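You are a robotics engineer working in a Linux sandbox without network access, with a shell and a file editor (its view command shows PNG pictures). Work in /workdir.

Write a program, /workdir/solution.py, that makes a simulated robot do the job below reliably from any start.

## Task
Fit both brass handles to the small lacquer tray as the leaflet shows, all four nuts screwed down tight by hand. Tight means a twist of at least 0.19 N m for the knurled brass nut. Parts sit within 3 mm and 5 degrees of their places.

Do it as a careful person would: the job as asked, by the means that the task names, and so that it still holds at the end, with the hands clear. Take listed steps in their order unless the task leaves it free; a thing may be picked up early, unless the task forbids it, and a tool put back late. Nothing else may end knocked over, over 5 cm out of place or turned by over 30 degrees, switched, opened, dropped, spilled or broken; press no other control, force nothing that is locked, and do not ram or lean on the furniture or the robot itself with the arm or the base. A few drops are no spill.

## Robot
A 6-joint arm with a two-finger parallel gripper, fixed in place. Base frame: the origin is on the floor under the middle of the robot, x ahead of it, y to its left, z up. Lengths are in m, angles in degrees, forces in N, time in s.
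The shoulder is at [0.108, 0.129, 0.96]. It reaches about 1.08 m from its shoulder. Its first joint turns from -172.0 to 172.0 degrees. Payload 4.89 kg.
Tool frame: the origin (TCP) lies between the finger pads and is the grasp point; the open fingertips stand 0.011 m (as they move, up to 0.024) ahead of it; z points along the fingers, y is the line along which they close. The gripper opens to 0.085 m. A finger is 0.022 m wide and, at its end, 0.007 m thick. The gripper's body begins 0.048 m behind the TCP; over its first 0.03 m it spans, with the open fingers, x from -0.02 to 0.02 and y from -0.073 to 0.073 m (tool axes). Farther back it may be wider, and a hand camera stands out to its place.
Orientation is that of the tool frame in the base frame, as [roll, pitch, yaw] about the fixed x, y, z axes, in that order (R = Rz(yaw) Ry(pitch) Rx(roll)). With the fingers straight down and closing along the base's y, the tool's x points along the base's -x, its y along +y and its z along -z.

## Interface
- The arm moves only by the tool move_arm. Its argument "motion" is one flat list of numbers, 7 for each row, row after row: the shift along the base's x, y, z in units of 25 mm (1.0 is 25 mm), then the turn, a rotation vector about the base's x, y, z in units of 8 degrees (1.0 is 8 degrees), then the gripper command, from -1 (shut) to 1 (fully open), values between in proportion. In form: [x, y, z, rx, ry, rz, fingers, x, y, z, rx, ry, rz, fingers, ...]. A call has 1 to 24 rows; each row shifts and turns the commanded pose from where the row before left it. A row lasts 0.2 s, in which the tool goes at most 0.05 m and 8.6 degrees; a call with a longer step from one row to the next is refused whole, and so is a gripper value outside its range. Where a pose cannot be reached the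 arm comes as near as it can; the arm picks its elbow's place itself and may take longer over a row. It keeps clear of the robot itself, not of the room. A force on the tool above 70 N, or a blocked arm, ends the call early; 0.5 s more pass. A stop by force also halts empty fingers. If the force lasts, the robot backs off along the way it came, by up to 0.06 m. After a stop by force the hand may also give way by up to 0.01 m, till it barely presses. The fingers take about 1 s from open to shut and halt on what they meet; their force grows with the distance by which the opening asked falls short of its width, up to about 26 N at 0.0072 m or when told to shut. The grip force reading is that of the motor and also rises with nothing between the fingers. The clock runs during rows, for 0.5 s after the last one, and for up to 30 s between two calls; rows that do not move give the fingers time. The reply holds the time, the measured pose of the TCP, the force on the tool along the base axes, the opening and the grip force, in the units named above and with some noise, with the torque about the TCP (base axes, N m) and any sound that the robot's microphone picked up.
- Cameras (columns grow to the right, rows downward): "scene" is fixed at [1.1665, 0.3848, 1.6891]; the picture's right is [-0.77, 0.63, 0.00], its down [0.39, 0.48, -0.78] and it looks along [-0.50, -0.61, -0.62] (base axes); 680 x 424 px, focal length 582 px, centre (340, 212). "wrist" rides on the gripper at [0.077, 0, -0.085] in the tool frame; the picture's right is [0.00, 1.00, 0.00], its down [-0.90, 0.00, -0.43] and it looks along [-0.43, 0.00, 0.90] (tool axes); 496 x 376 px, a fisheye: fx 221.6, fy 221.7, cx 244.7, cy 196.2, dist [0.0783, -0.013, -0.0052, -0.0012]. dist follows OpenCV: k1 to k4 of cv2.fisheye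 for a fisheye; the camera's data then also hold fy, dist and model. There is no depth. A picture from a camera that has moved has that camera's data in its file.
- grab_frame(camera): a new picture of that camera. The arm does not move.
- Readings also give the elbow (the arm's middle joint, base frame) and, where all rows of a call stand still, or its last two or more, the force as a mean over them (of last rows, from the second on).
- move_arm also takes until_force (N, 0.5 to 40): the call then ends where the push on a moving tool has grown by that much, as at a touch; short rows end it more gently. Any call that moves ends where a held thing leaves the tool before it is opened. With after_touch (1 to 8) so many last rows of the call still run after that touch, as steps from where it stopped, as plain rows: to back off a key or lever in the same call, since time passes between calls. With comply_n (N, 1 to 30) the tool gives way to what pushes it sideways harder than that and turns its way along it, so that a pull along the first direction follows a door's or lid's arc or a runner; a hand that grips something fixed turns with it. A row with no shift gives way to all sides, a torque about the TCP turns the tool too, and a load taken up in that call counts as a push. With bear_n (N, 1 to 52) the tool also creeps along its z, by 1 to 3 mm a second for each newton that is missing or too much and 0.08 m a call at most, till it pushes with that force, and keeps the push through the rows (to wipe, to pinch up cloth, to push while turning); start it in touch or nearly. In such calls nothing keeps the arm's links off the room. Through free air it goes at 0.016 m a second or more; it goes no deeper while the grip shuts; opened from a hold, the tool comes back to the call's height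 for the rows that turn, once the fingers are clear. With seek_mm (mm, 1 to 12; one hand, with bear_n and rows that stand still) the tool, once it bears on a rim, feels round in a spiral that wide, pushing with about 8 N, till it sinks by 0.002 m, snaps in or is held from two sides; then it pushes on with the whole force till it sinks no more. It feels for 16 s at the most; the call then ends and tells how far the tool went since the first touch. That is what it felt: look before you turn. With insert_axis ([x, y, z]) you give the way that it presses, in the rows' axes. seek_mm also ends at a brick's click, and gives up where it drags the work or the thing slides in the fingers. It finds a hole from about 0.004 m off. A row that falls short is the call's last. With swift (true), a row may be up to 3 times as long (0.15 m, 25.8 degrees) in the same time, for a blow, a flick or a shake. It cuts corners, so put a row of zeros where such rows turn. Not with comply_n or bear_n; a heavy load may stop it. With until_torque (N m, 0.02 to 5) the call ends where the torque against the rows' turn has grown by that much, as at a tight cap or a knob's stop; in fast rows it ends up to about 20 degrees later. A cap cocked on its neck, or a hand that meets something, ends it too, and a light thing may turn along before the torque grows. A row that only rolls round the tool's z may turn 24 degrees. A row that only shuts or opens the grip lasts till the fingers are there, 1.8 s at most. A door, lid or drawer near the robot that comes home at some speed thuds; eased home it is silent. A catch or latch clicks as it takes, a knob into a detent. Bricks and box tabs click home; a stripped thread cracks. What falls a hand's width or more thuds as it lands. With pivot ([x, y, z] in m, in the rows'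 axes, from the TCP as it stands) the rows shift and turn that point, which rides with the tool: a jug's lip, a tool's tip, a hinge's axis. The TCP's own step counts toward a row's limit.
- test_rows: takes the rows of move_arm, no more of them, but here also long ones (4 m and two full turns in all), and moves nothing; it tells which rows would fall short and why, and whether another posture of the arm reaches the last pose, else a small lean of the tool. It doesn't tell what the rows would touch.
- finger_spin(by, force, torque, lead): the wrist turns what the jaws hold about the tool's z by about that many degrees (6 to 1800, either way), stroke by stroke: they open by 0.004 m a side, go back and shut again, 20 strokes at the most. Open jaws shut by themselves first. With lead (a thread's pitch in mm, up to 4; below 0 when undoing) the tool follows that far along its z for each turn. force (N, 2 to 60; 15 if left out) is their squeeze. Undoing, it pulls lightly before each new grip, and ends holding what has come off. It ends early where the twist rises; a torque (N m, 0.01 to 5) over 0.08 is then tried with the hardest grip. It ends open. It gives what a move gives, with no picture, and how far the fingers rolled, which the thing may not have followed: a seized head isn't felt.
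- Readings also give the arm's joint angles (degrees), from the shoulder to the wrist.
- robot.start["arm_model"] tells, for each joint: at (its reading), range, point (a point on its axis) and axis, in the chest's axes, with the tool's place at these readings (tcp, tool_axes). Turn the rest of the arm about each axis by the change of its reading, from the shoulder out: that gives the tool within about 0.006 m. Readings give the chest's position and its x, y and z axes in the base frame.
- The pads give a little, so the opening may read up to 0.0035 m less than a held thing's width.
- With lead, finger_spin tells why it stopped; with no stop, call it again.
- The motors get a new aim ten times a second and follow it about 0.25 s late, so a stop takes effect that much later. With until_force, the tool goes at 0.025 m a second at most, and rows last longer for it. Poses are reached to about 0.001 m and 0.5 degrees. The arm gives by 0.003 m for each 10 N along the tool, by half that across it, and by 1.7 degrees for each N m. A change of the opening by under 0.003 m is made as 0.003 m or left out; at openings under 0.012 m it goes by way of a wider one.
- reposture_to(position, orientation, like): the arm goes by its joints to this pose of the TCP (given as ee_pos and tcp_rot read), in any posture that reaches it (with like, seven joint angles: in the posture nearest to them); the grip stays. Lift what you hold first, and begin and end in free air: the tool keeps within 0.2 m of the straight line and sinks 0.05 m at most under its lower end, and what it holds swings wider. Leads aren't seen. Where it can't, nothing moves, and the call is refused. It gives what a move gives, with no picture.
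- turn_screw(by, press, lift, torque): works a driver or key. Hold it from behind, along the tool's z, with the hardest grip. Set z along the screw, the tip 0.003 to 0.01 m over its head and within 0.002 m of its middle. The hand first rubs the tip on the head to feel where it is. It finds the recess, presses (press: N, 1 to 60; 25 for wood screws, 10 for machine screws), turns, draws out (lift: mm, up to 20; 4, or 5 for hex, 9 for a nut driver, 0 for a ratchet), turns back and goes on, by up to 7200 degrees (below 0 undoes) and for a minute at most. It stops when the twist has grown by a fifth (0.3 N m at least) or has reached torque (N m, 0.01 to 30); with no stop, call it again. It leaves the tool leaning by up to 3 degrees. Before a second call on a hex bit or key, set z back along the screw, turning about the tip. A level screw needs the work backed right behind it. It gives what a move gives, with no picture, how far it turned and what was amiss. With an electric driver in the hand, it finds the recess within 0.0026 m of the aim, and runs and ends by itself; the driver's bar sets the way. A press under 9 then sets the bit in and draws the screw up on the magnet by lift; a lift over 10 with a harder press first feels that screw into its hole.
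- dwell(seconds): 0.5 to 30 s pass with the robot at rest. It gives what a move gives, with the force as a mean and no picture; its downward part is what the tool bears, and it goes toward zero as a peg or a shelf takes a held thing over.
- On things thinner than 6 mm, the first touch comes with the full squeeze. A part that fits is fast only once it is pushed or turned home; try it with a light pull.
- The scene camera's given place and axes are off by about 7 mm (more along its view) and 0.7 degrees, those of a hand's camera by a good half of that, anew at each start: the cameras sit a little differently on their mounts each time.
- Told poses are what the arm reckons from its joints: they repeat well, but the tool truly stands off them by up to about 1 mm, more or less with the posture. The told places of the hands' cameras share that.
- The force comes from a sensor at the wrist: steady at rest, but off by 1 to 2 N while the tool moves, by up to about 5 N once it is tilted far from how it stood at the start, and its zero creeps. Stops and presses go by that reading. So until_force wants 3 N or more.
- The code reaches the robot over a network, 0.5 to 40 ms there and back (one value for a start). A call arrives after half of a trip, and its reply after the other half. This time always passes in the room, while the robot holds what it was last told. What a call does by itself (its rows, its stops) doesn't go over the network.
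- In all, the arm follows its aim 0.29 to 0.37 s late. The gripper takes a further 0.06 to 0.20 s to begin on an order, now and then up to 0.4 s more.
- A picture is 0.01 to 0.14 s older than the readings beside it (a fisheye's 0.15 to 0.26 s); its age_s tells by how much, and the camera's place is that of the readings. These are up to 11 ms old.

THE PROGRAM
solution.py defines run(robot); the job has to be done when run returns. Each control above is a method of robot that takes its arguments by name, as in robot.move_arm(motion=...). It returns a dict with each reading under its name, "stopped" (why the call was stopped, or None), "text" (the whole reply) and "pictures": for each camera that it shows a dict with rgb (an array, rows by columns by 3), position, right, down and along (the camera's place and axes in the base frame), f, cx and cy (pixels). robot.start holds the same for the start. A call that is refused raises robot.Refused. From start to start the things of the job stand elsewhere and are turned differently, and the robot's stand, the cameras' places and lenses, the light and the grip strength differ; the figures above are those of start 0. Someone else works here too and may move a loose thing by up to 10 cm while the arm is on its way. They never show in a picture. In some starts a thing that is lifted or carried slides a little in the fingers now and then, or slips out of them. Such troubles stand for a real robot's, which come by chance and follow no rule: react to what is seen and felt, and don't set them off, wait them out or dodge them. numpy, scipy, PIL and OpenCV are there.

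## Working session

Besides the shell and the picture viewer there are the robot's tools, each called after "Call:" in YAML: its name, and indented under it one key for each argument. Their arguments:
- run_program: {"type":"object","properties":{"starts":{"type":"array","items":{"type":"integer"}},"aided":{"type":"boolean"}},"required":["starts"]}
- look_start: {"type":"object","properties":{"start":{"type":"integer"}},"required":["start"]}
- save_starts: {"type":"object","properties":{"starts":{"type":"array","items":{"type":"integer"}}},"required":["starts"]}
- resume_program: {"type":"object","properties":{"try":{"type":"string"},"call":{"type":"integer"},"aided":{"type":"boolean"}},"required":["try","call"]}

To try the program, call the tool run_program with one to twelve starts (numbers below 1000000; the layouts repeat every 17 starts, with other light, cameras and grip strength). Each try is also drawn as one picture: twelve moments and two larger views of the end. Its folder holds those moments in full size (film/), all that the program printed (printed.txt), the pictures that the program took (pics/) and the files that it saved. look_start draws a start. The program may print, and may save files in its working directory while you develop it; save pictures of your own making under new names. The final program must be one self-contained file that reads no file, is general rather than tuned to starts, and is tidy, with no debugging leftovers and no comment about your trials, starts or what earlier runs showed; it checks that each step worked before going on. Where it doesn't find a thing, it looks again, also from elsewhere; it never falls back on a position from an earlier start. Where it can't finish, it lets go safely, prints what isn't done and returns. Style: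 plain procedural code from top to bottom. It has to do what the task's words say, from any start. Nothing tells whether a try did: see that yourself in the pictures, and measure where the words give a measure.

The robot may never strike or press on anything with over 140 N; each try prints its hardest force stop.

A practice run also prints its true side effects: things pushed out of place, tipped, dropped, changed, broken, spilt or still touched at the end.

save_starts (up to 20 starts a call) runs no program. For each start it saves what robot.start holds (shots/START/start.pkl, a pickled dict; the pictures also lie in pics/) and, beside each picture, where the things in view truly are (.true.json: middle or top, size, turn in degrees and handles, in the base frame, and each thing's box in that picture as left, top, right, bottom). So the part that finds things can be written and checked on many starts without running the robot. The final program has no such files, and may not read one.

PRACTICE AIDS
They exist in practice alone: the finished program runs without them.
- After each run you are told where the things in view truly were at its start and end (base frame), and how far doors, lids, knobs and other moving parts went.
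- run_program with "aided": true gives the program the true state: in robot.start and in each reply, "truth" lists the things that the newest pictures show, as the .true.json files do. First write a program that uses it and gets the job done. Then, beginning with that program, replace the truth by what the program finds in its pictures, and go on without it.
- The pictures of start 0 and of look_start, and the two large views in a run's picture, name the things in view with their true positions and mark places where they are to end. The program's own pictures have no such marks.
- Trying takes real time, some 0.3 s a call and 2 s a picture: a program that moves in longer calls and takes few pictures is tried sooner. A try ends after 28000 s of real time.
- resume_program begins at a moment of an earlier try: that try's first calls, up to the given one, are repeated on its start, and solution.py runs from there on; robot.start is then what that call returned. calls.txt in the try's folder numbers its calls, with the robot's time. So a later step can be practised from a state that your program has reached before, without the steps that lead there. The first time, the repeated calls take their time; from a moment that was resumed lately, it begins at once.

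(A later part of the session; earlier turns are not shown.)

Call:
run_program:
  starts: [4,29,31]

```text
start 4: the program ran to its end; ended at 2415 s after 1354 calls; force stops 0; side effects: none; picture: runs/022_start4/film.png
truly, at the start (base frame, m): small lacquer tray middle [0.256, -0.456, 0.809], turned 178.0 degrees; brass post middle [0.64, -0.353, 0.788], turned 164.0 degrees; brass post middle [0.607, -0.464, 0.788], turned 103.0 degrees; brass post middle [0.466, -0.499, 0.78], turned -71.0 degrees; brass post middle [0.621, -0.428, 0.788], turned -23.0 degrees; brass handle bar middle [0.567, -0.425, 0.783], turned -178.0 degrees; brass handle bar middle [0.513, -0.426, 0.783], turned -178.0 degrees; knurled brass nut middle [0.743, -0.334, 0.772], turned 117.0 degrees; knurled brass nut middle [0.679, -0.393, 0.78], turned 2.0 degrees; knurled brass nut middle [0.701, -0.441, 0.78], turned -56.0 degrees; knurled brass nut middle [0.698, -0.495, 0.78], turned 77.0 degrees; tray leaflet middle [0.232, -0.711, 0.893], turned -179.0 degrees; teaspoon middle [-0.14, -0.64, 0.767], turned 80.0 degrees; yellow tulip middle [0.276, -0.858, 0.768], turned 5.0 degrees
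truly, at the end (base frame, m): small lacquer tray middle [0.257, -0.453, 0.809], turned 178.0 degrees; brass post middle [0.417, -0.562, 0.82], turned 110.0 degrees; brass post middle [0.098, -0.344, 0.82], turned 7.0 degrees; brass post middle [0.424, -0.356, 0.82], turned -114.0 degrees; brass post middle [0.091, -0.55, 0.82], turned -41.0 degrees; brass handle bar middle [0.095, -0.447, 0.845], turned 178.0 degrees; brass handle bar middle [0.42, -0.458, 0.845], turned 178.0 degrees; knurled brass nut middle [0.424, -0.355, 0.862], turned 179.0 degrees; knurled brass nut middle [0.091, -0.55, 0.862], turned -63.0 degrees; knurled brass nut middle [0.098, -0.344, 0.862], turned -122.0 degrees; knurled brass nut middle [0.417, -0.561, 0.862], turned 14.0 degrees; tray leaflet middle [0.232, -0.711, 0.893], turned -179.0 degrees
truly, parts that move: left table drawer slides from 0 (shut) to 330 (open) mm: 0 at the start, 0 to 0 on the way, 0 at the end; remote power key slides from 0 (shut) to 2 (open) mm: -0 at the start, -0 to -0 on the way, -0 at the end; remote louder key slides from 0 (shut) to 2 (open) mm: -0 at the start, -0 to -0 on the way, -0 at the end; remote quieter key slides from 0 (shut) to 2 (open) mm: -0 at the start, -0 to -0 on the way, -0 at the end; remote channel key slides from 0 (shut) to 2 (open) mm: -0 at the start, -0 to -0 on the way, -0 at the end; remote mute key slides from 0 (shut) to 2 (open) mm: -0 at the start, -0 to -0 on the way, -0 at the end; right table drawer slides from 0 (shut) to 330 (open) mm: 0 at the start, 0 to 0 on the way, 0 at the end
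True 0.8603 [-0.4 -1.7  0.1]
1995.0   turned [ 0.0949 -0.3457  0.8719] [ 0.  -1.3 -1. ]
2002.8   tap 4 0 True 0.8605 [ 0.  -1.9 -0.3]
2004.5   turned [ 0.0925 -0.3474  0.8718] [-0.1 -1.1  0.1]
2014.7   tap 4 180 True 0.86 [ 0.1 -1.6 -0.1]
2016.4   turned [ 0.1002 -0.3481  0.871 ] [ 0.3 -1.3 -1. ]
Setback: the nut did not find its stud
2018.3 SETBACK
2022.2   rim 0.0 -0.02 [ 0.0002  0.0005 -0.3422] 56
2022.2   chose 538.3763 20 crowding 0.0
2035.2   set [-0.0002  0.0003  0.0027] [ 0.  -2.1 -0.1]
2076.7 found nut [ 0.228  -0.4527  0.7788] [ 0.11 -0.02  0.99] 0.8317
2076.7   chose 538.3763 20 crowding 0.0
2076.7   chose 403.3763 0 crowding 0.0
2096.0 look nut [ 0.228  -0.4524  0.7784] [-0.    0.07  1.  ] 0.8735 moved [-0.      0.0002 -0.0005]
2104.3   circle [-0.0002 -0.0003  0.0045] 0.7331
2128.4   grip [-0.0005  0.0004  0.0005] 0.0252 43.7 [-0.3 -2.  -0.6]
2131.9   rim -0.0956 0.08 [0.0002 0.0003 0.0457] 35
2140.8   tap 0 0 True 0.8554 [-1.6  0.1  0.1]
2142.5   turned [ 0.0974 -0.3457  0.8668] [-0.2 -2.4 -4.5]
2143.9   engaged [ 0.0974 -0.3457  0.8668] [ 0.1 -1.  -1.7]
2156.1   stroke 0.0 0.0331 [-3.7  7.1  1. ] 0.0255 0
2166.6   stroke 60.0 0.0537 [-2.6  3.   1. ] 0.0255 0
2177.3   stroke 120.0 0.0699 [-0.2  1.1  3.5] 0.0252 0
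2187.7   stroke 180.0 0.0474 [ 1.1 -3.2  3.2] 0.0255 0
2198.2   stroke 240.0 0.0628 [0.3 1.6 0.2] 0.0255 0
2208.3   stroke 300.0 0.0562 [2.7 1.8 3.2] 0.0252 0
2219.7   stroke 360.0 0.0284 [ 0.7  0.  -3.3] 0.0255 0
2230.9   stroke 420.0 0.0206 [0.3 1.3 0.4] 0.0255 0
2241.0   stroke 480.0 0.0293 [ 0.   0.6 -0.2] 0.0252 0
2251.1   stroke 540.0 0.0465 [-5.   3.3  0.3] 0.0255 0
2261.8   stroke 600.0 0.0368 [ 3.   0.9 -0.1] 0.0255 0
2272.1   stroke 660.0 0.0261 [ 1.5 -2.9  0.5] 0.0252 0
2283.2   stroke 720.0 0.0304 [ 1.3 -3.4  0. ] 0.0255 0
2293.9   stroke 780.0 0.0414 [ 2.6  2.2 -0.4] 0.0255 0
2304.4   stroke 840.0 0.0069 [-2.1  3.7  0. ] 0.0252 0
2315.0   stroke 900.0 0.0148 [ 5.2 -0.4 -0.4] 0.0255 0
2326.1   stroke 960.0 0.0309 [-0.7  0.5 -0.1] 0.0255 0
2336.0   stroke 1020.0 0.0185 [2.7 1.6 0.4] 0.0252 0
2346.3   stroke 1080.0 0.0221 [ 1.3 -3.1  0.5] 0.0255 0
2356.4   stroke 1140.0 0.0335 [-2.6  3.2  4.4] 0.0255 0
2367.3   stroke 1200.0 0.0342 [-2.1  4.1  0. ] 0.0255 0
2377.2   stroke 1260.0 0.0311 [ 0.7 -3.1  2.2] 0.0255 0
2388.1   stroke 1320.0 0.0181 [ 0.4 -0.2 -0.1] 0.0255 0
2398.7   stroke 1380.0 0.4455 [0.3 0.6 3.2] 0.0255 0
2409.4   stroke 1440.0 0.4334 [0.5 1.1 0. ] 0.0255 0
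Both handles are fitted and all four nuts are tight.

start 29: the program crashed; ended at 1152 s after 841 calls; force stops 0; side effects: handle bar1 is still touched; picture: runs/022_start29/film.png
truly, at the start (base frame, m): small lacquer tray middle [0.109, -0.513, 0.809], turned -178.0 degrees; brass post middle [0.528, -0.374, 0.788], turned 40.0 degrees; brass post middle [0.367, -0.503, 0.78], turned 54.0 degrees; brass post middle [0.368, -0.462, 0.78], turned 171.0 degrees; brass post middle [0.492, -0.584, 0.788], turned 18.0 degrees; brass handle bar middle [0.455, -0.482, 0.783], turned 180.0 degrees; brass handle bar middle [0.401, -0.482, 0.783], turned 180.0 degrees; knurled brass nut middle [0.576, -0.351, 0.775], turned 140.0 degrees; knurled brass nut middle [0.607, -0.462, 0.775], turned -86.0 degrees; knurled brass nut middle [0.568, -0.511, 0.78], turned 0.0 degrees; knurled brass nut middle [0.559, -0.595, 0.78], turned -170.0 degrees; handle parts board middle [0.485, -0.482, 0.77], turned 180.0 degrees; remote power key middle [0.472, -0.65, 0.784], slid to -0.0 (shut 0.0, open 0.002); remote louder key middle [0.47, -0.684, 0.784], slid to -0.0 (shut 0.0, open 0.002); remote channel key middle [0.49, -0.684, 0.784], slid to -0.0 (shut 0.0, open 0.002); left table drawer middle [0.5, -0.51, 0.65], slid to 0.0 (shut 0.0, open 0.33)
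truly, at the end (base frame, m): small lacquer tray middle [0.11, -0.513, 0.809], turned -178.0 degrees; brass post middle [0.276, -0.611, 0.82], turned 2.0 degrees; brass post middle [-0.049, -0.621, 0.82], turned -21.0 degrees; brass post middle [-0.057, -0.414, 0.82], turned 84.0 degrees; brass post middle [0.269, -0.405, 0.82], turned -56.0 degrees; brass handle bar middle [0.273, -0.507, 0.845], turned -178.0 degrees; brass handle bar middle [-0.006, -0.518, 0.908], turned -178.0 degrees; knurled brass nut middle [0.576, -0.351, 0.775], turned 140.0 degrees; knurled brass nut middle [0.607, -0.462, 0.775], turned -86.0 degrees; knurled brass nut middle [0.568, -0.511, 0.78], turned 0.0 degrees; knurled brass nut middle [0.559, -0.595, 0.78], turned -170.0 degrees; tray leaflet middle [0.174, -0.766, 0.893], turned -179.0 degrees; teaspoon middle [-0.24, -0.69, 0.767], turned 80.0 degrees; mug middle [-0.36, -0.7, 0.807], turned 150.0 degrees; tumbler middle [-0.08, -0.92, 0.806], turned 180.0 degrees; milk jug middle [-0.23, -0.89, 0.81], turned -180.0 degrees
truly, parts that move: remote power key slides from 0 (shut) to 2 (open) mm: -0 at the start, -0 to -0 on the way, -0 at the end; remote louder key slides from 0 (shut) to 2 (open) mm: -0 at the start, -0 to -0 on the way, -0 at the end; remote channel key slides from 0 (shut) to 2 (open) mm: -0 at the start, -0 to -0 on the way, -0 at the end; left table drawer slides from 0 (shut) to 330 (open) mm: 0 at the start, 0 to 0 on the way, 0 at the end; remote quieter key slides from 0 (shut) to 2 (open) mm: -0 at the start, -0 to -0 on the way, -0 at the end; remote mute key slides from 0 (shut) to 2 (open) mm: -0 at the start, -0 to -0 on the way, -0 at the end; spray trigger turns from 0 (shut) to 20 (open) degrees: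 -0 at the start, -0 to -0 on the way, -0 at the end
016 0.0 True [ 0.272  -0.5087  0.865 ] [ 1.4 -1.3 -2. ] [ 0.25  0.19 -0.02]
841.3   bar 0.0 -0.0016 0.0 True [ 0.2737 -0.5079  0.8649] [ 0.4 -1.7 -2.3] [ 0.27  0.05 -0.02]
854.2   bar 0.0016 0.0 0.0 True [ 0.2725 -0.5071  0.8654] [ 0.8 -1.3 -2.7] [ 0.17  0.1  -0.01]
866.9   bar -0.0016 0.0 0.0 True [ 0.2731 -0.5088  0.8478] [ 1.3 -1.1 -3.1] [ 0.17  0.16 -0.02]
878.6   bar height 0.8467
878.6 STEP the right bar
878.6   chose 91.8165 35 crowding 0.0
878.6   chose 0.0 0 crowding 0.0
887.0 look bar [ 0.402  -0.4827  0.783 ] [0. 1. 0.] 1.4302 moved [0. 0. 0.]
887.0   chose 90.0 35 crowding 0.0
906.5   grip [ 0.0001  0.0002 -0.0005] 0.018 21.0 [ 0.8 -1.2  0.3]
911.3   rim -0.09 0 [-0.0004  0.0001 -0.01  ] 42
912.6   hole [0.0021 0.0006 0.0005] 0.8373
Setback: the arm cannot hold the pose
921.4 SETBACK
923.0   rim 0.0 -0.02 [ 0.0001 -0.      0.0079] 56
934.9   set [-0.001  -0.0008  0.0026] [ 1.9 -1.1 -2.7]
975.1 found bar [ 0.402  -0.4847  0.783 ] [0. 1. 0.] 1.4167
975.1 found nut [ 0.577  -0.3509  0.7745] [-0.02  0.35  0.93] 0.6998
975.1 found nut [ 0.5597 -0.5949  0.7791] [-0.07  0.08  0.99] 0.8235
975.1 found nut [ 0.6073 -0.462   0.7743] [ 0.36 -0.13  0.92] 0.7176
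975.1 found nut [ 0.5688 -0.5111  0.7792] [-0.03 -0.01  1.  ] 0.8465
975.1   chose 91.8145 35 crowding 0.0
975.1   chose 0.0 0 crowding 0.0
998.6 look bar [ 0.402  -0.4847  0.783 ] [0. 1. 0.] 1.4441 moved [0. 0. 0.]
998.6   chose 90.0 35 crowding 0.0
1025.0   grip [ 0.      0.0003 -0.0007] 0.018 20.7 [ 1.3 -1.8  0.3]
1029.8   rim -0.09 0 [-0.      0.0002  0.0308] 45
1031.1   hole [0.0017 0.0005 0.0004] 0.8414
Setback: the arm cannot hold the pose
1039.8 SETBACK
1041.5   rim 0.0 -0.02 [-0.0001 -0.0003  0.0071] 55
1053.3   set [-0.0006  0.0003  0.0002] [ 1.3 -1.7 -3. ]
1093.6 found bar [ 0.402  -0.4867  0.783 ] [0. 1. 0.] 1.4099
1093.6 found nut [ 0.577  -0.3508  0.7744] [-0.    0.39  0.92] 0.6961
1093.6 found nut [ 0.5596 -0.595   0.7796] [-0.05  0.06  1.  ] 0.8165
1093.6 found nut [ 0.5687 -0.5109  0.7792] [-0.   -0.01  1.  ] 0.8497
1093.6 found nut [ 0.6072 -0.4619  0.7744] [ 0.37 -0.12  0.92] 0.6959
1093.6   chose 91.8525 35 crowding 0.0
1093.6   chose 0.0 0 crowding 0.0
1118.0 look bar [ 0.402  -0.4867  0.783 ] [0. 1. 0.] 1.4236 moved [0. 0. 0.]
1118.0   chose 90.0 35 crowding 0.0
1136.7   grip [ 0.0002 -0.0004 -0.0001] 0.018 21.3 [ 0.2 -2.5  0.3]
1141.5   rim -0.09 0 [0.0002 0.0003 0.0207] 42
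1142.8   hole [0.0018 0.0011 0.0004] 0.836
Setback: the arm cannot hold the pose
1151.6 SETBACK
dev cap

start 31: the program crashed; ended at 882 s after 570 calls; force stops 0; side effects: handle post2 is still touched; picture: runs/022_start31/film.png
truly, at the start (base frame, m): small lacquer tray middle [0.167, -0.436, 0.809], turned -175.0 degrees; brass post middle [0.582, -0.368, 0.788], turned 175.0 degrees; brass post middle [0.569, -0.415, 0.788], turned -155.0 degrees; brass post middle [0.671, -0.342, 0.768], turned 91.0 degrees; brass post middle [0.563, -0.519, 0.788], turned 0.0 degrees; brass handle bar middle [0.505, -0.432, 0.783], turned 180.0 degrees; brass handle bar middle [0.451, -0.432, 0.783], turned 180.0 degrees; knurled brass nut middle [0.574, -0.303, 0.776], turned 0.0 degrees; knurled brass nut middle [0.618, -0.403, 0.78], turned 0.0 degrees; knurled brass nut middle [0.582, -0.481, 0.78], turned -111.0 degrees; knurled brass nut middle [0.667, -0.514, 0.773], turned -110.0 degrees; handle parts board middle [0.535, -0.432, 0.77], turned -180.0 degrees; television remote middle [0.53, -0.669, 0.772], turned 90.0 degrees; tray leaflet middle [0.114, -0.704, 0.893], turned -178.0 degrees
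truly, at the end (base frame, m): small lacquer tray middle [0.167, -0.436, 0.809], turned -175.0 degrees; brass post middle [0.339, -0.524, 0.82], turned 133.0 degrees; brass post middle [0.32, -0.318, 0.82], turned 162.0 degrees; brass post middle [0.015, -0.553, 0.833], turned -141.0 degrees; brass post middle [0.137, -0.439, 0.786], turned -3.0 degrees; brass handle bar middle [0.505, -0.432, 0.783], turned -180.0 degrees; brass handle bar middle [0.451, -0.432, 0.783], turned -180.0 degrees; knurled brass nut middle [0.574, -0.303, 0.776], turned 0.0 degrees; knurled brass nut middle [0.618, -0.403, 0.78], turned 0.0 degrees; knurled brass nut middle [0.582, -0.481, 0.78], turned -110.0 degrees; knurled brass nut middle [0.667, -0.514, 0.773], turned -110.0 degrees; tray leaflet middle [0.114, -0.704, 0.893], turned -178.0 degrees; teaspoon middle [-0.19, -0.64, 0.767], turned 80.0 degrees; right table drawer middle [-0.15, -0.46, 0.65], slid to 0.0 (shut 0.0, open 0.33); mug middle [-0.31, -0.65, 0.807], turned 150.0 degrees; yellow tulip middle [0.226, -0.858, 0.768], turned 5.0 degrees
truly, parts that move: right table drawer slides from 0 (shut) to 330 (open) mm: 0 at the start, 0 to 0 on the way, 0 at the end; remote power key slides from 0 (shut) to 2 (open) mm: -0 at the start, -0 to -0 on the way, -0 at the end; remote louder key slides from 0 (shut) to 2 (open) mm: -0 at the start, -0 to -0 on the way, -0 at the end; remote quieter key slides from 0 (shut) to 2 (open) mm: -0 at the start, -0 to -0 on the way, -0 at the end; remote channel key slides from 0 (shut) to 2 (open) mm: -0 at the start, -0 to -0 on the way, -0 at the end; left table drawer slides from 0 (shut) to 330 (open) mm: 0 at the start, 0 to 0 on the way, 0 at the end; remote mute key slides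 from 0 (shut) to 2 (open) mm: -0 at the start, -0 to -0 on the way, -0 at the end; spray trigger turns from 0 (shut) to 20 (open) degrees: -0 at the start, -0 to -0 on the way, -0 at the end
5816 -0.4815  0.7794] [-0.04  0.01  1.  ] 0.8091
573.7 found nut [ 0.6665 -0.514   0.7735] [ 0.95 -0.3   0.09] 0.6644
573.7 found post [ 0.6702 -0.3429  0.7683] [-1.   -0.01  0.01] 0.4249
573.7 found post [ 0.1373 -0.4395  0.7862] [-0.01  0.01  1.  ] 0.3655
573.7   chose 95.2307 0 crowding 0.0
573.7   chose 50.2307 0 crowding 0.0
599.2 look post [ 0.6698 -0.3431  0.7685] [-1.   -0.02  0.02] 0.4689 moved [-0.0004 -0.0003  0.0002]
599.2   chose 180.8788 0 crowding 0.0
619.7   grip [-0.0003  0.      0.0005] 0.0165 21.9 [-0.2  0.1  2. ]
625.0   rim 0.0 -0.02 [0.0005 0.0001 0.0193] 56
625.0   chose 184.9732 0 crowding 0.0
638.6   set [-0.      0.0002 -0.0008] [0.4 0.  0.6]
641.5   chose 95.2501 0 crowding 0.0
648.7 look post [ 0.1334 -0.3843  0.7756] [1.   0.07 0.03] 0.7824 moved [ 0.0008 -0.0004  0.001 ]
674.2   grip [-0.0006 -0.     -0.0007] 0.0165 22.1 [-0.7  1.2  2. ]
676.0   chose 515.2501 50 crowding 0.0
692.4   set [-0.0015  0.0001  0.0005] [-0.8  1.6  1.8]
695.6   chose 95.2501 0 crowding 0.0
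702.4 look post [ 0.1298 -0.3838  0.7861] [ 0.01 -0.01  1.  ] 0.3092 moved [-0.0012  0.0002 -0.0007]
705.8   circle [-0.0001  0.0006  0.02  ] 0.9473
720.6   grip [ 0.0002 -0.      0.0003] 0.0175 21.6 [ 0.2 -0.2  0.6]
725.7   rim -0.0956 -0.08 [-0.0002 -0.0004 -0.1324] 35
739.8   tap 0 0 False 0.8476 [ 0.1  0.2 -0.3]
Setback: the post went down beside its stud
749.3 SETBACK
752.6   rim 0.0 -0.02 [-0.0003 -0.0001  0.1396] 56
752.6   chose 95.2572 0 crowding 0.0
762.9   set [ 0.0001 -0.0006 -0.0001] [ 0.2 -0.1  0.7]
805.5 found bar [ 0.5044 -0.4321  0.783 ] [0. 1. 0.] 1.4071
805.5 found bar [ 0.4504 -0.4321  0.783 ] [0. 1. 0.] 1.3925
805.5 found nut [ 0.5736 -0.3033  0.7752] [0.04 0.52 0.85] 0.6898
805.5 found nut [ 0.6177 -0.4035  0.7791] [-0. -0.  1.] 0.8436
805.5 found nut [ 0.5815 -0.4817  0.7787] [-0.05  0.    1.  ] 0.7943
805.5 found nut [ 0.6668 -0.5146  0.7731] [ 0.93 -0.36  0.11] 0.6502
805.5 found post [ 0.1323 -0.3851  0.7861] [ 0.01 -0.01  1.  ] 0.4631
805.5 found post [ 0.1372 -0.4397  0.7862] [0.01 0.02 1.  ] 0.3592
805.5   chose 95.2572 0 crowding 0.0
805.5   chose 95.2572 0 crowding 0.0
830.0 look post [ 0.1323 -0.3859  0.7861] [-0.   -0.01  1.  ] 0.2995 moved [ 0.     -0.0008  0.    ]
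833.4   circle [0.0003 0.0005 0.02  ] 0.9409
852.1   grip [ 0.0007 -0.0003 -0.0003] 0.0175 21.2 [0.  0.2 0.4]
857.4   rim -0.0956 -0.08 [ 0.0003  0.0001 -0.1259] 36
872.5   tap 0 0 False 0.8467 [0. 0. 0.]
Setback: the post went down beside its stud
882.0 SETBACK
dev cap
```

```bash
cd /workdir; grep -v "stroke\|chose\|found" runs/022_start4/printed.txt | cut -c1-150
```

```text
0.0 STEP the near left post
5.7 spotted [ 0.26 -0.45  0.  ] [  0.2582  -0.4559 358.1516   0.       0.0008  -0.01    -0.0076  -0.004   -0.0017] 71
44.8 tray [  0.256   -0.4556 358.3267  -0.0034   0.003   -0.0077  -0.0004  -0.0011  -0.0051] 291
77.5 look post [ 0.4658 -0.4986  0.7827] [0. 0. 1.] 0.5225 moved [0.0002 0.0002 0.0011]
98.8   grip [ 0.0001  0.0003 -0.0001] 0.0176 43.7 [0.  0.1 0.8]
103.3   rim 0.0 -0.02 [ 0.0003 -0.0002 -0.1297] 56
113.0   set [-0.0004  0.0005  0.0028] [-0.2 -0.1  1. ]
121.8 look post [ 0.2254 -0.4545  0.7862] [-0.    0.02  1.  ] 0.6767 moved [-0.0004 -0.0001 -0.0026]
126.5   circle [ 0.     -0.0001  0.02  ] 0.4295
149.1   grip [-0.     -0.0007  0.0005] 0.0176 44.1 [ 0.5 -0.1  0.6]
154.4   rim 0.0956 0.08 [-0.0002  0.0005  0.1023] 35
166.4   tap 0 0 False 0.8467 [ 0.1 -0.1 -0.2]
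174.3   seat [ 0.4222 -0.3578  0.8204] [ 0.2 -0.1  0.4]
179.1 STEP the far left post
186.6 look post [ 0.6392 -0.3526  0.7896] [ 0.01 -0.    1.  ] 0.5895 moved [-0.0004 -0.0002  0.0011]
204.8   grip [ 0.      0.0004 -0.0001] 0.0168 43.8 [-0.3  0.1  0.6]
209.3   rim 0.0 -0.02 [ 0.0001 -0.0004  0.0686] 56
219.3   set [0.0003 0.0003 0.0017] [0.2 0.  0.6]
228.2 look post [ 0.2265 -0.4543  0.7862] [-0.02  0.01  1.  ] 0.6836 moved [ 0.      0.0002 -0.0017]
232.8   circle [-0.0002 -0.0001  0.02  ] 0.4211
247.9   grip [ 0.0003  0.0001 -0.0007] 0.0165 43.9 [-0.4 -0.1  0.4]
253.3   rim 0.0956 -0.08 [-0.0002 -0.      0.0758] 36
272.5   tap 0 0 False 0.8471 [-0.1  0.3 -0.3]
280.1   seat [ 0.4158 -0.5638  0.8206] [ 0.1 -0.2  0.7]
284.9 STEP the far right post
292.2 look post [ 0.6203 -0.4282  0.7904] [-0.    0.02  1.  ] 0.5507 moved [-0.0002 -0.0001  0.0001]
313.6   grip [-0.0002  0.0006  0.0002] 0.0179 43.8 [ 0.7 -0.3  0.6]
318.2   rim 0.0 -0.02 [ 0.0002 -0.     -0.0648] 56
327.8   set [0.     0.0003 0.0023] [ 0.4 -0.5  0.4]
336.6 look post [ 0.2258 -0.4542  0.7861] [-0.01 -0.    1.  ] 0.6636 moved [-0.0003  0.0004 -0.0024]
341.4   circle [ 0.     -0.0004  0.02  ] 0.4482
356.3   grip [-0.0004  0.0001 -0.0002] 0.0179 43.5 [ 0.2 -0.2  0.5]
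361.6   rim -0.0956 -0.08 [-0.     -0.0001 -0.1675] 36
375.5   tap 0 0 False 0.8466 [-0.2  0.4 -0.6]
383.5   seat [ 0.0898 -0.554   0.8204] [-0.2 -0.3  0.6]
388.3 STEP the near right post
396.2 look post [ 0.6062 -0.4635  0.7893] [-0.01  0.02  1.  ] 0.6336 moved [-0.0002  0.0001 -0.0007]
414.8   grip [-0.0001 -0.0002  0.0002] 0.0176 43.1 [ 0.1 -0.4 -0.1]
Setback: the post slipped out of the fingers
416.5 SETBACK
419.4   rim 0.0 -0.02 [ 0.0004 -0.0001  0.245 ] 56
482.3 look post [ 0.6064 -0.4635  0.7897] [-0.  0.  1.] 0.6499 moved [-0.0002 -0.0001 -0.0008]
501.7   grip [ 0.0001 -0.0004  0.0001] 0.0176 43.4 [ 0.3 -0.2 -0.3]
506.2   rim 0.0 -0.02 [-0.0003  0.     -0.0428] 56
516.1   set [-0.0003  0.0002  0.0015] [ 0.  -0.1  0.1]
525.0 look post [ 0.2254 -0.4548  0.7862] [-0.02  0.01  1.  ] 0.7005 moved [-0.0005  0.0002 -0.0013]
533.2   circle [ 0.0011 -0.0004  0.02  ] 0.9262
552.4   grip [-0.0004 -0.0002  0.0007] 0.0176 43.7 [ 0.3 -1.5 -0.1]
555.7   rim -0.0956 0.08 [ 0.0002  0.0003 -0.0135] 36
565.7   tap 0 0 False 0.8467 [-0.1 -1.3 -0.3]
573.4   seat [ 0.097  -0.3478  0.8203] [ 0.2 -1.7  0.2]
578.2 STEP the left bar
589.7 look bar [ 0.5119 -0.4254  0.783 ] [-0.03  1.    0.  ] 1.4188 moved [0. 0. 0.]
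608.0   grip [-0.0003 -0.0003 -0.0007] 0.0179 43.8 [-0.6  0.5 -0.3]
611.8   rim 0.09 0 [-0.0003 -0.0002  0.0338] 47
613.3   hole [-0.0014 -0.      0.    ] 0.9296
633.7   bar 0.0 0.0 0.0 True [ 0.4189 -0.4603  0.8456] [-0.2 -0.2 -3.3] [-0.01 -0.04  0.  ]
645.5   bar height 0.8468
645.5 STEP the right bar
653.6 look bar [ 0.5659 -0.4234  0.783 ] [-0.03  1.    0.  ] 1.3772 moved [0.    0.002 0.   ]
672.5   grip [0.0002 0.0006 0.0006] 0.0179 44.3 [-0.8  0.9  0. ]
677.3   rim -0.09 0 [-0.0001  0.0002 -0.0733] 45
678.8   hole [-0.0018 -0.     -0.    ] 0.9292
691.5   bar 0.0 0.0 0.0 True [ 0.0935 -0.451   0.8456] [-0.2  0.  -3.4] [-0.03 -0.04 -0.02]
703.0   bar height 0.8468
703.0 STEP the near left nut
711.3 look nut [ 0.7426 -0.3345  0.7777] [-0.03  0.04  1.  ] 0.5899 moved [ 0.0003 -0.      0.0061]
736.0   grip [ 0.0002 -0.0001  0.0003] 0.0255 44.2 [ 0.  -0.2 -0.4]
741.3   rim 0.0 -0.02 [ 0.0003 -0.0002  0.0375] 56
751.6   set [0.0003 0.     0.0065] [-0.4  0.8  0.2]
760.6 look nut [ 0.2279 -0.4557  0.7828] [ 0.54 -0.56  0.62] 0.7461 moved [ 0.0012 -0.0006 -0.0019]
781.9   grip [-0.0002 -0.0001  0.0001] 0.0255 43.6 [ 0.5  0.5 -0.5]
786.4   rim 0.0 -0.02 [-0.0005  0.0005 -0.4513] 51
799.7   set [ 0.0012 -0.0003 -0.0001] [ 0.1  0.5 -0.3]
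811.0 look nut [ 0.2265 -0.4557  0.7828] [ 0.41 -0.66  0.63] 0.7545 moved [-0.0006 -0.0011  0.0001]
834.0   grip [-0.0001  0.0001  0.0003] 0.0255 44.5 [-0.5  0.3  0.1]
837.9   rim 0.0 -0.02 [ 0.0002 -0.0003  0.4649] 56
851.1   set [0.     0.0005 0.0001] [-0.6  0.1 -0.4]
862.4 look nut [ 0.2239 -0.4552  0.7778] [-0.15 -0.2  -0.97] 0.7884 moved [-0.0022 -0.0009 -0.0051]
880.3   grip [-0.      0.0002  0.0006] 0.0255 43.6 [ 0.3 -2.9  0.3]
898.8   set [0.0009 0.0001 0.0027] [ 0.4 -3.6  1.5]
910.4 look nut [ 0.2263 -0.4531  0.7801] [-0.98 -0.01  0.18] 0.869 moved [-0.0007  0.0016 -0.0016]
938.0   grip [0.0006 0.0005 0.0003] 0.0255 43.6 [-0.5  0.3  0.2]
943.6   rim 0.0 -0.02 [-0.     -0.0001 -0.0334] 56
957.1   set [-0.     -0.0008  0.0003] [-0.1 -0.4  0.1]
965.9 look nut [ 0.2257 -0.4549  0.7803] [ 0.97 -0.14  0.19] 0.851 moved [-0.0003  0.0009 -0.0002]
984.2   grip [ 0.0001  0.0002 -0.0001] 0.0255 43.6 [ 0.4 -2.9  1. ]
1003.0   set [ 0.0004 -0.0007  0.0021] [-0.4 -4.   0.9]
1014.6 look nut [ 0.2245 -0.4531  0.7786] [-0.03  0.09  1.  ] 0.8616 moved [-0.0019  0.0024 -0.0031]
1019.8   circle [ 0.     -0.0005  0.0045] 0.9806
1035.8   grip [0.0002 0.0005 0.    ] 0.0255 43.5 [-0.1  0.  -0.1]
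1041.1   rim 0.0956 0.08 [-0.0002  0.0006 -0.1299] 29
1051.8   tap 0 0 True 0.856 [ 0.2 -0.3 -2.5]
1053.5   turned [ 0.4212 -0.3567  0.8674] [ 0.7 -0.6 -3.2]
1054.8   engaged [ 0.4212 -0.3567  0.8674] [-0.1  0.4 -1. ]
1200.0 STEP the far left nut
1206.8 look nut [ 0.6973 -0.4951  0.7786] [ 0.01 -0.01  1.  ] 0.7151 moved [-0.0002 -0.0002 -0.0011]
1225.5   grip [ 0.0008 -0.0002  0.0005] 0.0252 43.7 [-0.2 -0.4 -0.2]
1230.4   rim 0.0 -0.02 [ 0.0003 -0.0002  0.3136] 56
1241.7   set [-0.0002 -0.0007 -0.001 ] [-0.3  0.1  0.6]
1250.5 look nut [ 0.2258 -0.4555  0.7786] [-0.02  0.09  1.  ] 0.853 moved [-0.0002 -0.0002  0.0019]
1255.5   circle [-0.0001  0.      0.0045] 0.9798
1276.1   grip [ 0.0002 -0.0001  0.0003] 0.0252 43.7 [-0.3 -0.3 -0.4]
1281.5   rim 0.0956 -0.08 [-0.0001  0.0003  0.0901] 35
1299.6   tap 0 0 True 0.8557 [-0.5  0.7 -1.6]
1301.3   turned [ 0.4167 -0.5617  0.8671] [ 0.2 -0.2 -3.2]
1302.7   engaged [ 0.4167 -0.5617  0.8671] [-0.5  0.7 -1.4]
1449.9 STEP the far right nut
1456.6 look nut [ 0.6785 -0.3926  0.779 ] [-0.04  0.01  1.  ] 0.837 moved [-0.     -0.     -0.0005]
1482.7   grip [-0.0001  0.0002  0.0001] 0.0255 44.3 [ 0.   0.2 -0.2]
1487.7   rim 0.0 -0.02 [0.0006 0.0004 0.0955] 56
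1499.0   set [-0.0002 -0.0004 -0.0012] [-0.2  0.  -0.5]
1508.0 look nut [ 0.2266 -0.4545  0.7785] [-0.02  0.08  1.  ] 0.8638 moved [ 0.0002 -0.      0.0016]
1512.8   circle [0.     0.0001 0.0045] 0.9766
1529.2   grip [0.     0.     0.0004] 0.0255 43.7 [ 0.  -0.4 -0.1]
1534.5   rim -0.0956 -0.08 [ 0.0001 -0.0003 -0.2578] 35
1551.6   tap 0 0 True 0.8556 [ 0.3 -0.3 -3.3]
1553.2   turned [ 0.0909 -0.5533  0.867 ] [-0.4  0.  -3.7]
1554.6   engaged [ 0.0909 -0.5533  0.867 ] [-0.1  0.9 -1.3]
1699.3 STEP the near right nut
1707.4 look nut [ 0.701  -0.4411  0.7794] [ 0.02 -0.04  1.  ] 0.7361 moved [ 0.     -0.0004 -0.0004]
1733.2   grip [-0.0001 -0.001  -0.0004] 0.0255 43.5 [ 0.1 -0.2 -0.4]
1738.1   rim 0.0 -0.02 [0.0001 0.0008 0.243 ] 56
1748.2   set [ 0.0003 -0.0005  0.008 ] [-0.3  0.2  0. ]
1757.4 look nut [ 0.2258 -0.4548  0.7786] [-0.03  0.09  1.  ] 0.8816 moved [-0.0013 -0.0006 -0.0074]
1765.7   circle [-0.0001 -0.0003  0.0045] 0.7729
1782.3   grip [-0.0002  0.0001 -0.0001] 0.0255 44.1 [ 0.4 -1.7 -0.1]
1785.8   rim -0.0956 0.08 [-0.      0.0001 -0.0142] 35
1794.4   tap 0 0 True 0.8582 [ 0.1 -2.  -0.1]
1796.1   turned [ 0.0971 -0.3479  0.8691] [ 0.1 -1.4 -1.1]
1803.0   tap 1.3 0 True 0.8578 [-0.3 -1.1 -0.2]
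1804.6   turned [ 0.0951 -0.3474  0.8691] [ 0.8 -0.7 -0.9]
1817.5   tap 1.3 180 True 0.8593 [-0.1 -1.7 -0.1]
1819.3   turned [ 0.0973 -0.3477  0.8708] [ 0.2 -1.2 -0.4]
1825.0   tap 1.3 60 True 0.8597 [ 0.6 -1.8  0.1]
1826.7   turned [ 0.0958 -0.349   0.871 ] [ 0.  -1.3 -0.2]
1835.7   tap 1.3 240 True 0.8594 [-0.1 -1.7 -0.1]
1837.3   turned [ 0.0974 -0.3473  0.8706] [-0.3 -1.  -0.5]
1850.5   tap 1.3 120 True 0.8593 [ 0.  -1.8 -0.1]
1852.1   turned [ 0.0972 -0.3488  0.8707] [ 0.4 -1.4 -1.2]
1865.4   tap 1.3 300 True 0.8573 [-0.2 -0.6 -6.6]
1867.1   turned [ 0.0955 -0.346   0.8702] [ 0.2 -0.7 -1.4]
1879.6   tap 2.6 0 True 0.8601 [-0.4 -2.  -0.2]
1881.3   turned [ 0.0938 -0.3487  0.8715] [ 0.4 -0.8  0. ]
1894.8   tap 2.6 180 True 0.8597 [ 0.1 -2.2  0.2]
1896.4   turned [ 0.0985 -0.3481  0.8712] [-0.1 -1.1  0. ]
1902.1   tap 2.4 30 True 0.86 [-0.2 -1.5 -0.4]
1903.8   turned [ 0.0945 -0.3492  0.8716] [ 0.1 -1.6 -0.5]
1915.0   tap 2.4 60 True 0.86 [-0.1 -2.  -0.5]
1916.7   turned [ 0.0952 -0.3495  0.8715] [ 0.7 -1.3 -0.5]
1922.4   tap 2.4 90 True 0.8598 [-0.1 -1.9  0.1]
1924.1   turned [ 0.0966 -0.3506  0.8713] [ 0.2 -1.1 -0.8]
1937.2   tap 2.4 120 True 0.8599 [ 0.2 -2.  -0.1]
1938.8   turned [ 0.0976 -0.35    0.8713] [ 0.3 -1.1 -0.7]
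1947.9   tap 2.4 150 True 0.8598 [-0.5 -1.9 -0.2]
1949.6   turned [ 0.0985 -0.3489  0.8711] [ 0.4 -1.3 -0.4]
1956.4   tap 2.4 210 True 0.8597 [-0.4 -1.9  0. ]
1958.1   turned [ 0.0986 -0.3463  0.8712] [ 0.6 -0.7  0. ]
1968.0   tap 2.4 240 True 0.8597 [-0.4 -1.8 -0.2]
1969.7   turned [ 0.0978 -0.3461  0.8715] [ 0.  -1.  -0.8]
1975.7   tap 2.4 270 True 0.8596 [-0.3 -1.8  0.2]
1977.3   turned [ 0.0964 -0.3448  0.8713] [-0.1 -1.4 -1.5]
1983.0   tap 2.4 300 True 0.8591 [ 0.6 -2.1 -1.7]
1984.7   turned [ 0.0956 -0.3456  0.8714] [ 0.7 -0.7 -0.6]
1993.3   tap 2.4 330 True 0.8603 [-0.4 -1.7  0.1]
1995.0   turned [ 0.0949 -0.3457  0.8719] [ 0.  -1.3 -1. ]
2002.8   tap 4 0 True 0.8605 [ 0.  -1.9 -0.3]
2004.5   turned [ 0.0925 -0.3474  0.8718] [-0.1 -1.1  0.1]
2014.7   tap 4 180 True 0.86 [ 0.1 -1.6 -0.1]
2016.4   turned [ 0.1002 -0.3481  0.871 ] [ 0.3 -1.3 -1. ]
Setback: the nut did not find its stud
2018.3 SETBACK
2022.2   rim 0.0 -0.02 [ 0.0002  0.0005 -0.3422] 56
2035.2   set [-0.0002  0.0003  0.0027] [ 0.  -2.1 -0.1]
2096.0 look nut [ 0.228  -0.4524  0.7784] [-0.    0.07  1.  ] 0.8735 moved [-0.      0.0002 -0.0005]
2104.3   circle [-0.0002 -0.0003  0.0045] 0.7331
2128.4   grip [-0.0005  0.0004  0.0005] 0.0252 43.7 [-0.3 -2.  -0.6]
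2131.9   rim -0.0956 0.08 [0.0002 0.0003 0.0457] 35
2140.8   tap 0 0 True 0.8554 [-1.6  0.1  0.1]
2142.5   turned [ 0.0974 -0.3457  0.8668] [-0.2 -2.4 -4.5]
2143.9   engaged [ 0.0974 -0.3457  0.8668] [ 0.1 -1.  -1.7]
Both handles are fitted and all four nuts are tight.
```

```bash
cd /workdir && grep -v "stroke\|found" runs/022_start29/printed.txt | cut -c1-150 | head -120
```

```text
0.0 STEP the near left post
5.5 spotted [ 0.12  -0.515  0.   ] [ 0.1078 -0.5158  2.0667  0.     -0.0011  0.0036 -0.004  -0.0032 -0.0014] 71
44.0 tray [ 0.11   -0.5127  1.7103  0.0014 -0.0027  0.0037 -0.0007 -0.0033  0.005 ] 275
64.5   chose 91.7103 0 crowding 0.0
64.5   chose 316.7103 0 crowding 0.0
76.4 look post [ 0.4924 -0.5839  0.789 ] [-0.  0.  1.] 0.5651 moved [-0.0002  0.0002  0.0002]
76.4   chose 163.9334 0 crowding 0.0
98.5   grip [ 0.0003 -0.0003 -0.0001] 0.0176 20.9 [ 0.  -0.3  0.7]
103.3   rim 0.0 -0.02 [ 0.0004 -0.0004  0.1048] 56
103.3   chose 91.815 0 crowding 0.0
113.3   set [ 0.     -0.0009  0.0009] [ 0.9 -0.8  0.6]
116.2   chose 91.815 0 crowding 0.0
121.3 look post [ 0.0811 -0.5145  0.7861] [-0.01 -0.01  1.  ] 0.7339 moved [ 0.0006  0.0004 -0.0008]
125.0   circle [0.     0.0001 0.02  ] 0.6083
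140.4   grip [ 0.0001 -0.0002  0.0004] 0.0176 20.7 [-0.3 -0.5  0.7]
145.5   rim 0.0956 0.08 [-0.0008  0.0006 -0.0232] 36
157.2   tap 0 0 False 0.847 [ 0.9 -1.2  0. ]
165.1   seat [ 0.2687 -0.4047  0.8201] [ 1.1 -0.7  1. ]
169.8 STEP the far left post
169.8   chose 91.7918 0 crowding 0.0
169.8   chose 46.7918 0 crowding 0.0
177.1 look post [ 0.5288 -0.3743  0.7897] [ 0. -0.  1.] 0.6682 moved [ 0.0002 -0.0009  0.003 ]
177.1   chose 130.3736 0 crowding 0.0
201.0   grip [ 0.0001 -0.0001 -0.0008] 0.018 20.6 [ 1.4 -0.8  0.7]
205.7   rim 0.0 -0.02 [ 0.0011 -0.0006  0.0334] 56
205.7   chose 91.8253 0 crowding 0.0
215.5   set [ 0.0007 -0.      0.0018] [ 1.  -1.1  1.2]
218.4   chose 91.8253 0 crowding 0.0
223.5 look post [ 0.0822 -0.5132  0.7861] [-0.   -0.01  1.  ] 0.7006 moved [ 0.0008  0.0009 -0.0018]
227.2   circle [-0.0001 -0.      0.02  ] 0.6392
246.2   grip [0.     0.0001 0.0005] 0.018 20.6 [-0.6 -1.7  0.5]
251.4   rim 0.0956 -0.08 [ 0.0517  0.0029 -0.2599] 0
255.0   rim 0.0 -0.02 [-0.0003  0.0001 -0.0113] 56
268.9   tap 0 0 True 0.8573 [ 1.8 -1.3  0.4]
273.4   tap 1.3 0 True 0.8503 [ 0.5 -1.8 -0.8]
278.3   tap 1.3 180 True 0.8531 [ 0.3 -0.8 -1.4]
282.7   tap 1.3 60 True 0.8585 [ 1.  -1.7  0.6]
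286.0   tap 1.3 240 True 0.858 [ 0.5 -1.2  0.4]
289.0   tap 1.3 120 True 0.8581 [ 0.8 -1.6  0.5]
294.3   tap 1.3 300 True 0.8582 [ 1.  -1.2  1. ]
301.7   tap 2.6 0 True 0.8586 [ 0.8 -1.4  0.6]
312.7   tap 2.6 180 True 0.8568 [-0.1 -1.2  1.1]
318.7   tap 2.4 30 True 0.8584 [ 0.7 -1.6  0.9]
323.1   tap 2.4 60 True 0.8583 [ 1.7 -1.2  1. ]
327.5   tap 2.4 90 True 0.8583 [ 0.6 -1.2  0.5]
333.1   tap 2.4 120 True 0.8567 [ 0.9 -1.8 -0.9]
343.9   tap 2.4 150 True 0.8563 [ 0.2 -1.1 -0.2]
347.9   tap 2.4 210 True 0.8578 [ 0.9 -1.3  0.4]
353.3   tap 2.4 240 True 0.858 [ 1.1 -1.2  0.8]
358.6   tap 2.4 270 True 0.858 [ 0.3 -0.8  0.4]
362.8   tap 2.4 300 True 0.8582 [ 0.6 -1.4  0.6]
368.2   tap 2.4 330 True 0.8582 [ 0.4 -1.   0.7]
375.8   tap 4 0 True 0.8586 [ 0.9 -1.   0.6]
387.0   tap 4 180 True 0.8561 [ 0.5 -1.8 -0.2]
Setback: the post did not find its stud
387.0 SETBACK
390.1   rim 0.0 -0.02 [ 0.     -0.0001  0.0014] 56
390.1   chose 91.8154 0 crowding 0.0
400.0   set [-0.0004 -0.0006  0.0007] [ 0.6 -1.4  1.1]
439.7   chose 91.8154 0 crowding 0.0
439.7   chose 91.8154 0 crowding 0.0
465.0 look post [ 0.0808 -0.5125  0.786 ] [ 0. -0.  1.] 0.6852 moved [-0.0005 -0.0001 -0.0001]
468.6   circle [0.   0.   0.02] 0.6173
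483.9   grip [ 0.0003 -0.0004  0.0003] 0.018 20.8 [ 0.8 -1.1  0.9]
489.0   rim 0.0956 -0.08 [-0.0004 -0.      0.0206] 36
500.8   tap 0 0 False 0.8474 [ 0.3 -1.6  0.1]
508.1   seat [ 0.2758 -0.6112  0.8204] [ 0.8 -1.1  0.6]
512.8 STEP the far right post
512.8   chose 91.8359 20 crowding 4.7556
512.8   chose 46.8359 0 crowding 0.0
520.4 look post [ 0.3674 -0.5034  0.7812] [0. 0. 1.] 0.5201 moved [-0.0001 -0.0003 -0.0002]
520.4   chose 163.6907 0 crowding 0.0
542.6   grip [ 0.0003 -0.0001  0.001 ] 0.0168 20.7 [ 1.  -0.6  0.3]
547.6   rim 0.0 -0.02 [0.0007 0.     0.0087] 56
547.6   chose 91.8447 0 crowding 0.0
556.7   set [-0.0003  0.      0.0061] [ 1.6 -1.   0.7]
559.7   chose 91.8447 0 crowding 0.0
564.8 look post [ 0.0813 -0.5139  0.7861] [ 0.   -0.01  1.  ] 0.7185 moved [ 0.0008  0.0002 -0.006 ]
569.7   circle [-0.0003  0.0003  0.02  ] 0.5411
585.4   grip [-0.0001  0.     -0.0004] 0.0164 21.1 [ 1.5 -0.4  0.2]
590.7   rim -0.0956 -0.08 [-0.0006 -0.0001 -0.1547] 36
610.1   tap 0 0 False 0.8471 [ 1.2 -1.7 -0.4]
618.1   seat [-0.0499 -0.6207  0.8205] [ 0.8 -1.3  0.9]
622.6 STEP the near right post
622.6   chose 151.69 30 crowding 0.0
622.6   chose 46.69 0 crowding 0.0
630.3 look post [ 0.3687 -0.4628  0.7824] [0.   0.01 1.  ] 0.4918 moved [ 0.     -0.0006  0.0009]
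630.3   chose 171.0048 0 crowding 0.0
650.8   grip [0.0001 0.0006 0.0003] 0.018 20.6 [-0.1 -1.8  0.9]
655.9   rim 0.0 -0.02 [0.0006 0.0003 0.156 ] 56
655.9   chose 91.846 0 crowding 0.0
665.4   set [-0.0003 -0.0002  0.0024] [ 1.  -1.8  0.2]
668.3   chose 91.846 0 crowding 0.0
673.4 look post [ 0.0813 -0.5132  0.7861] [ 0.   -0.01  1.  ] 0.7086 moved [ 0.0009  0.0009 -0.0025]
679.6   circle [-0.0001 -0.0002  0.02  ] 0.9834
695.9   grip [-0.0002  0.0004 -0.0003] 0.0164 20.8 [ 1.2 -2.1  0.8]
699.4   rim -0.0956 0.08 [-0.0004  0.0006 -0.0246] 34
708.1   tap 0 0 True 0.8579 [ 0.7 -1.4  1.2]
711.2   tap 1.3 0 True 0.858 [ 0.5 -1.2  1.2]
719.9   tap 1.3 180 True 0.857 [ 0.2 -3.4 -0.1]
723.0   tap 1.3 60 True 0.8571 [ 2.2 -2.6 -0.7]
727.0   tap 1.3 240 True 0.8581 [ 0.2 -1.4  1. ]
735.5   tap 1.3 120 False 0.8394 [ 0.7 -1.9  0.7]
742.3   seat [-0.056  -0.4158  0.8207] [ 0.2 -2.5  1.3]
746.8 STEP the left bar
746.8   chose 91.8214 0 crowding 0.0
746.8   chose 0.0 0 crowding 0.0
756.9 look bar [ 0.456  -0.4827  0.783 ] [0. 1. 0.] 1.4333 moved [0. 0. 0.]
756.9   chose 90.0 0 crowding 0.0
777.5   grip [ 0.0004 -0.0004 -0.0003] 0.018 20.9 [ 0.5 -0.2  0.9]
781.7   rim 0.09 0 [ 0.0002 -0.0007 -0.0048] 43
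783.2   hole [-0.0008  0.0006  0.    ] 0.9724
799.1   bar 0.0 0.0 0.0 True [ 0.2731 -0.5083  0.8643] [ 0.9 -3.4 -3.4] [0.25 0.1  0.02]
812.3   bar 0.0 0.0 0.0016 True [ 0.2723 -0.508   0.8645] [ 1.  -1.7 -3.5] [0.17 0.18 0.01]
818.7   bar 0.0 0.0 -0.0016 True [ 0.2742 -0.5082  0.8649] [ 0.5 -1.2 -1.9] [ 0.14  0.08 -0.02]
831.7   bar 0.0 0.0016 0.0 True [ 0.272  -0.5087  0.865 ] [ 1.4 -1.3 -2. ] [ 0.25  0.19 -0.02]
841.3   bar 0.0 -0.0016 0.0 True [ 0.2737 -0.5079  0.8649] [ 0.4 -1.7 -2.3] [ 0.27  0.05 -0.02]
854.2   bar 0.0016 0.0 0.0 True [ 0.2725 -0.5071  0.8654] [ 0.8 -1.3 -2.7] [ 0.17  0.1  -0.01]
866.9   bar -0.0016 0.0 0.0 True [ 0.2731 -0.5088  0.8478] [ 1.3 -1.1 -3.1] [ 0.17  0.16 -0.02]
878.6   bar height 0.8467
```

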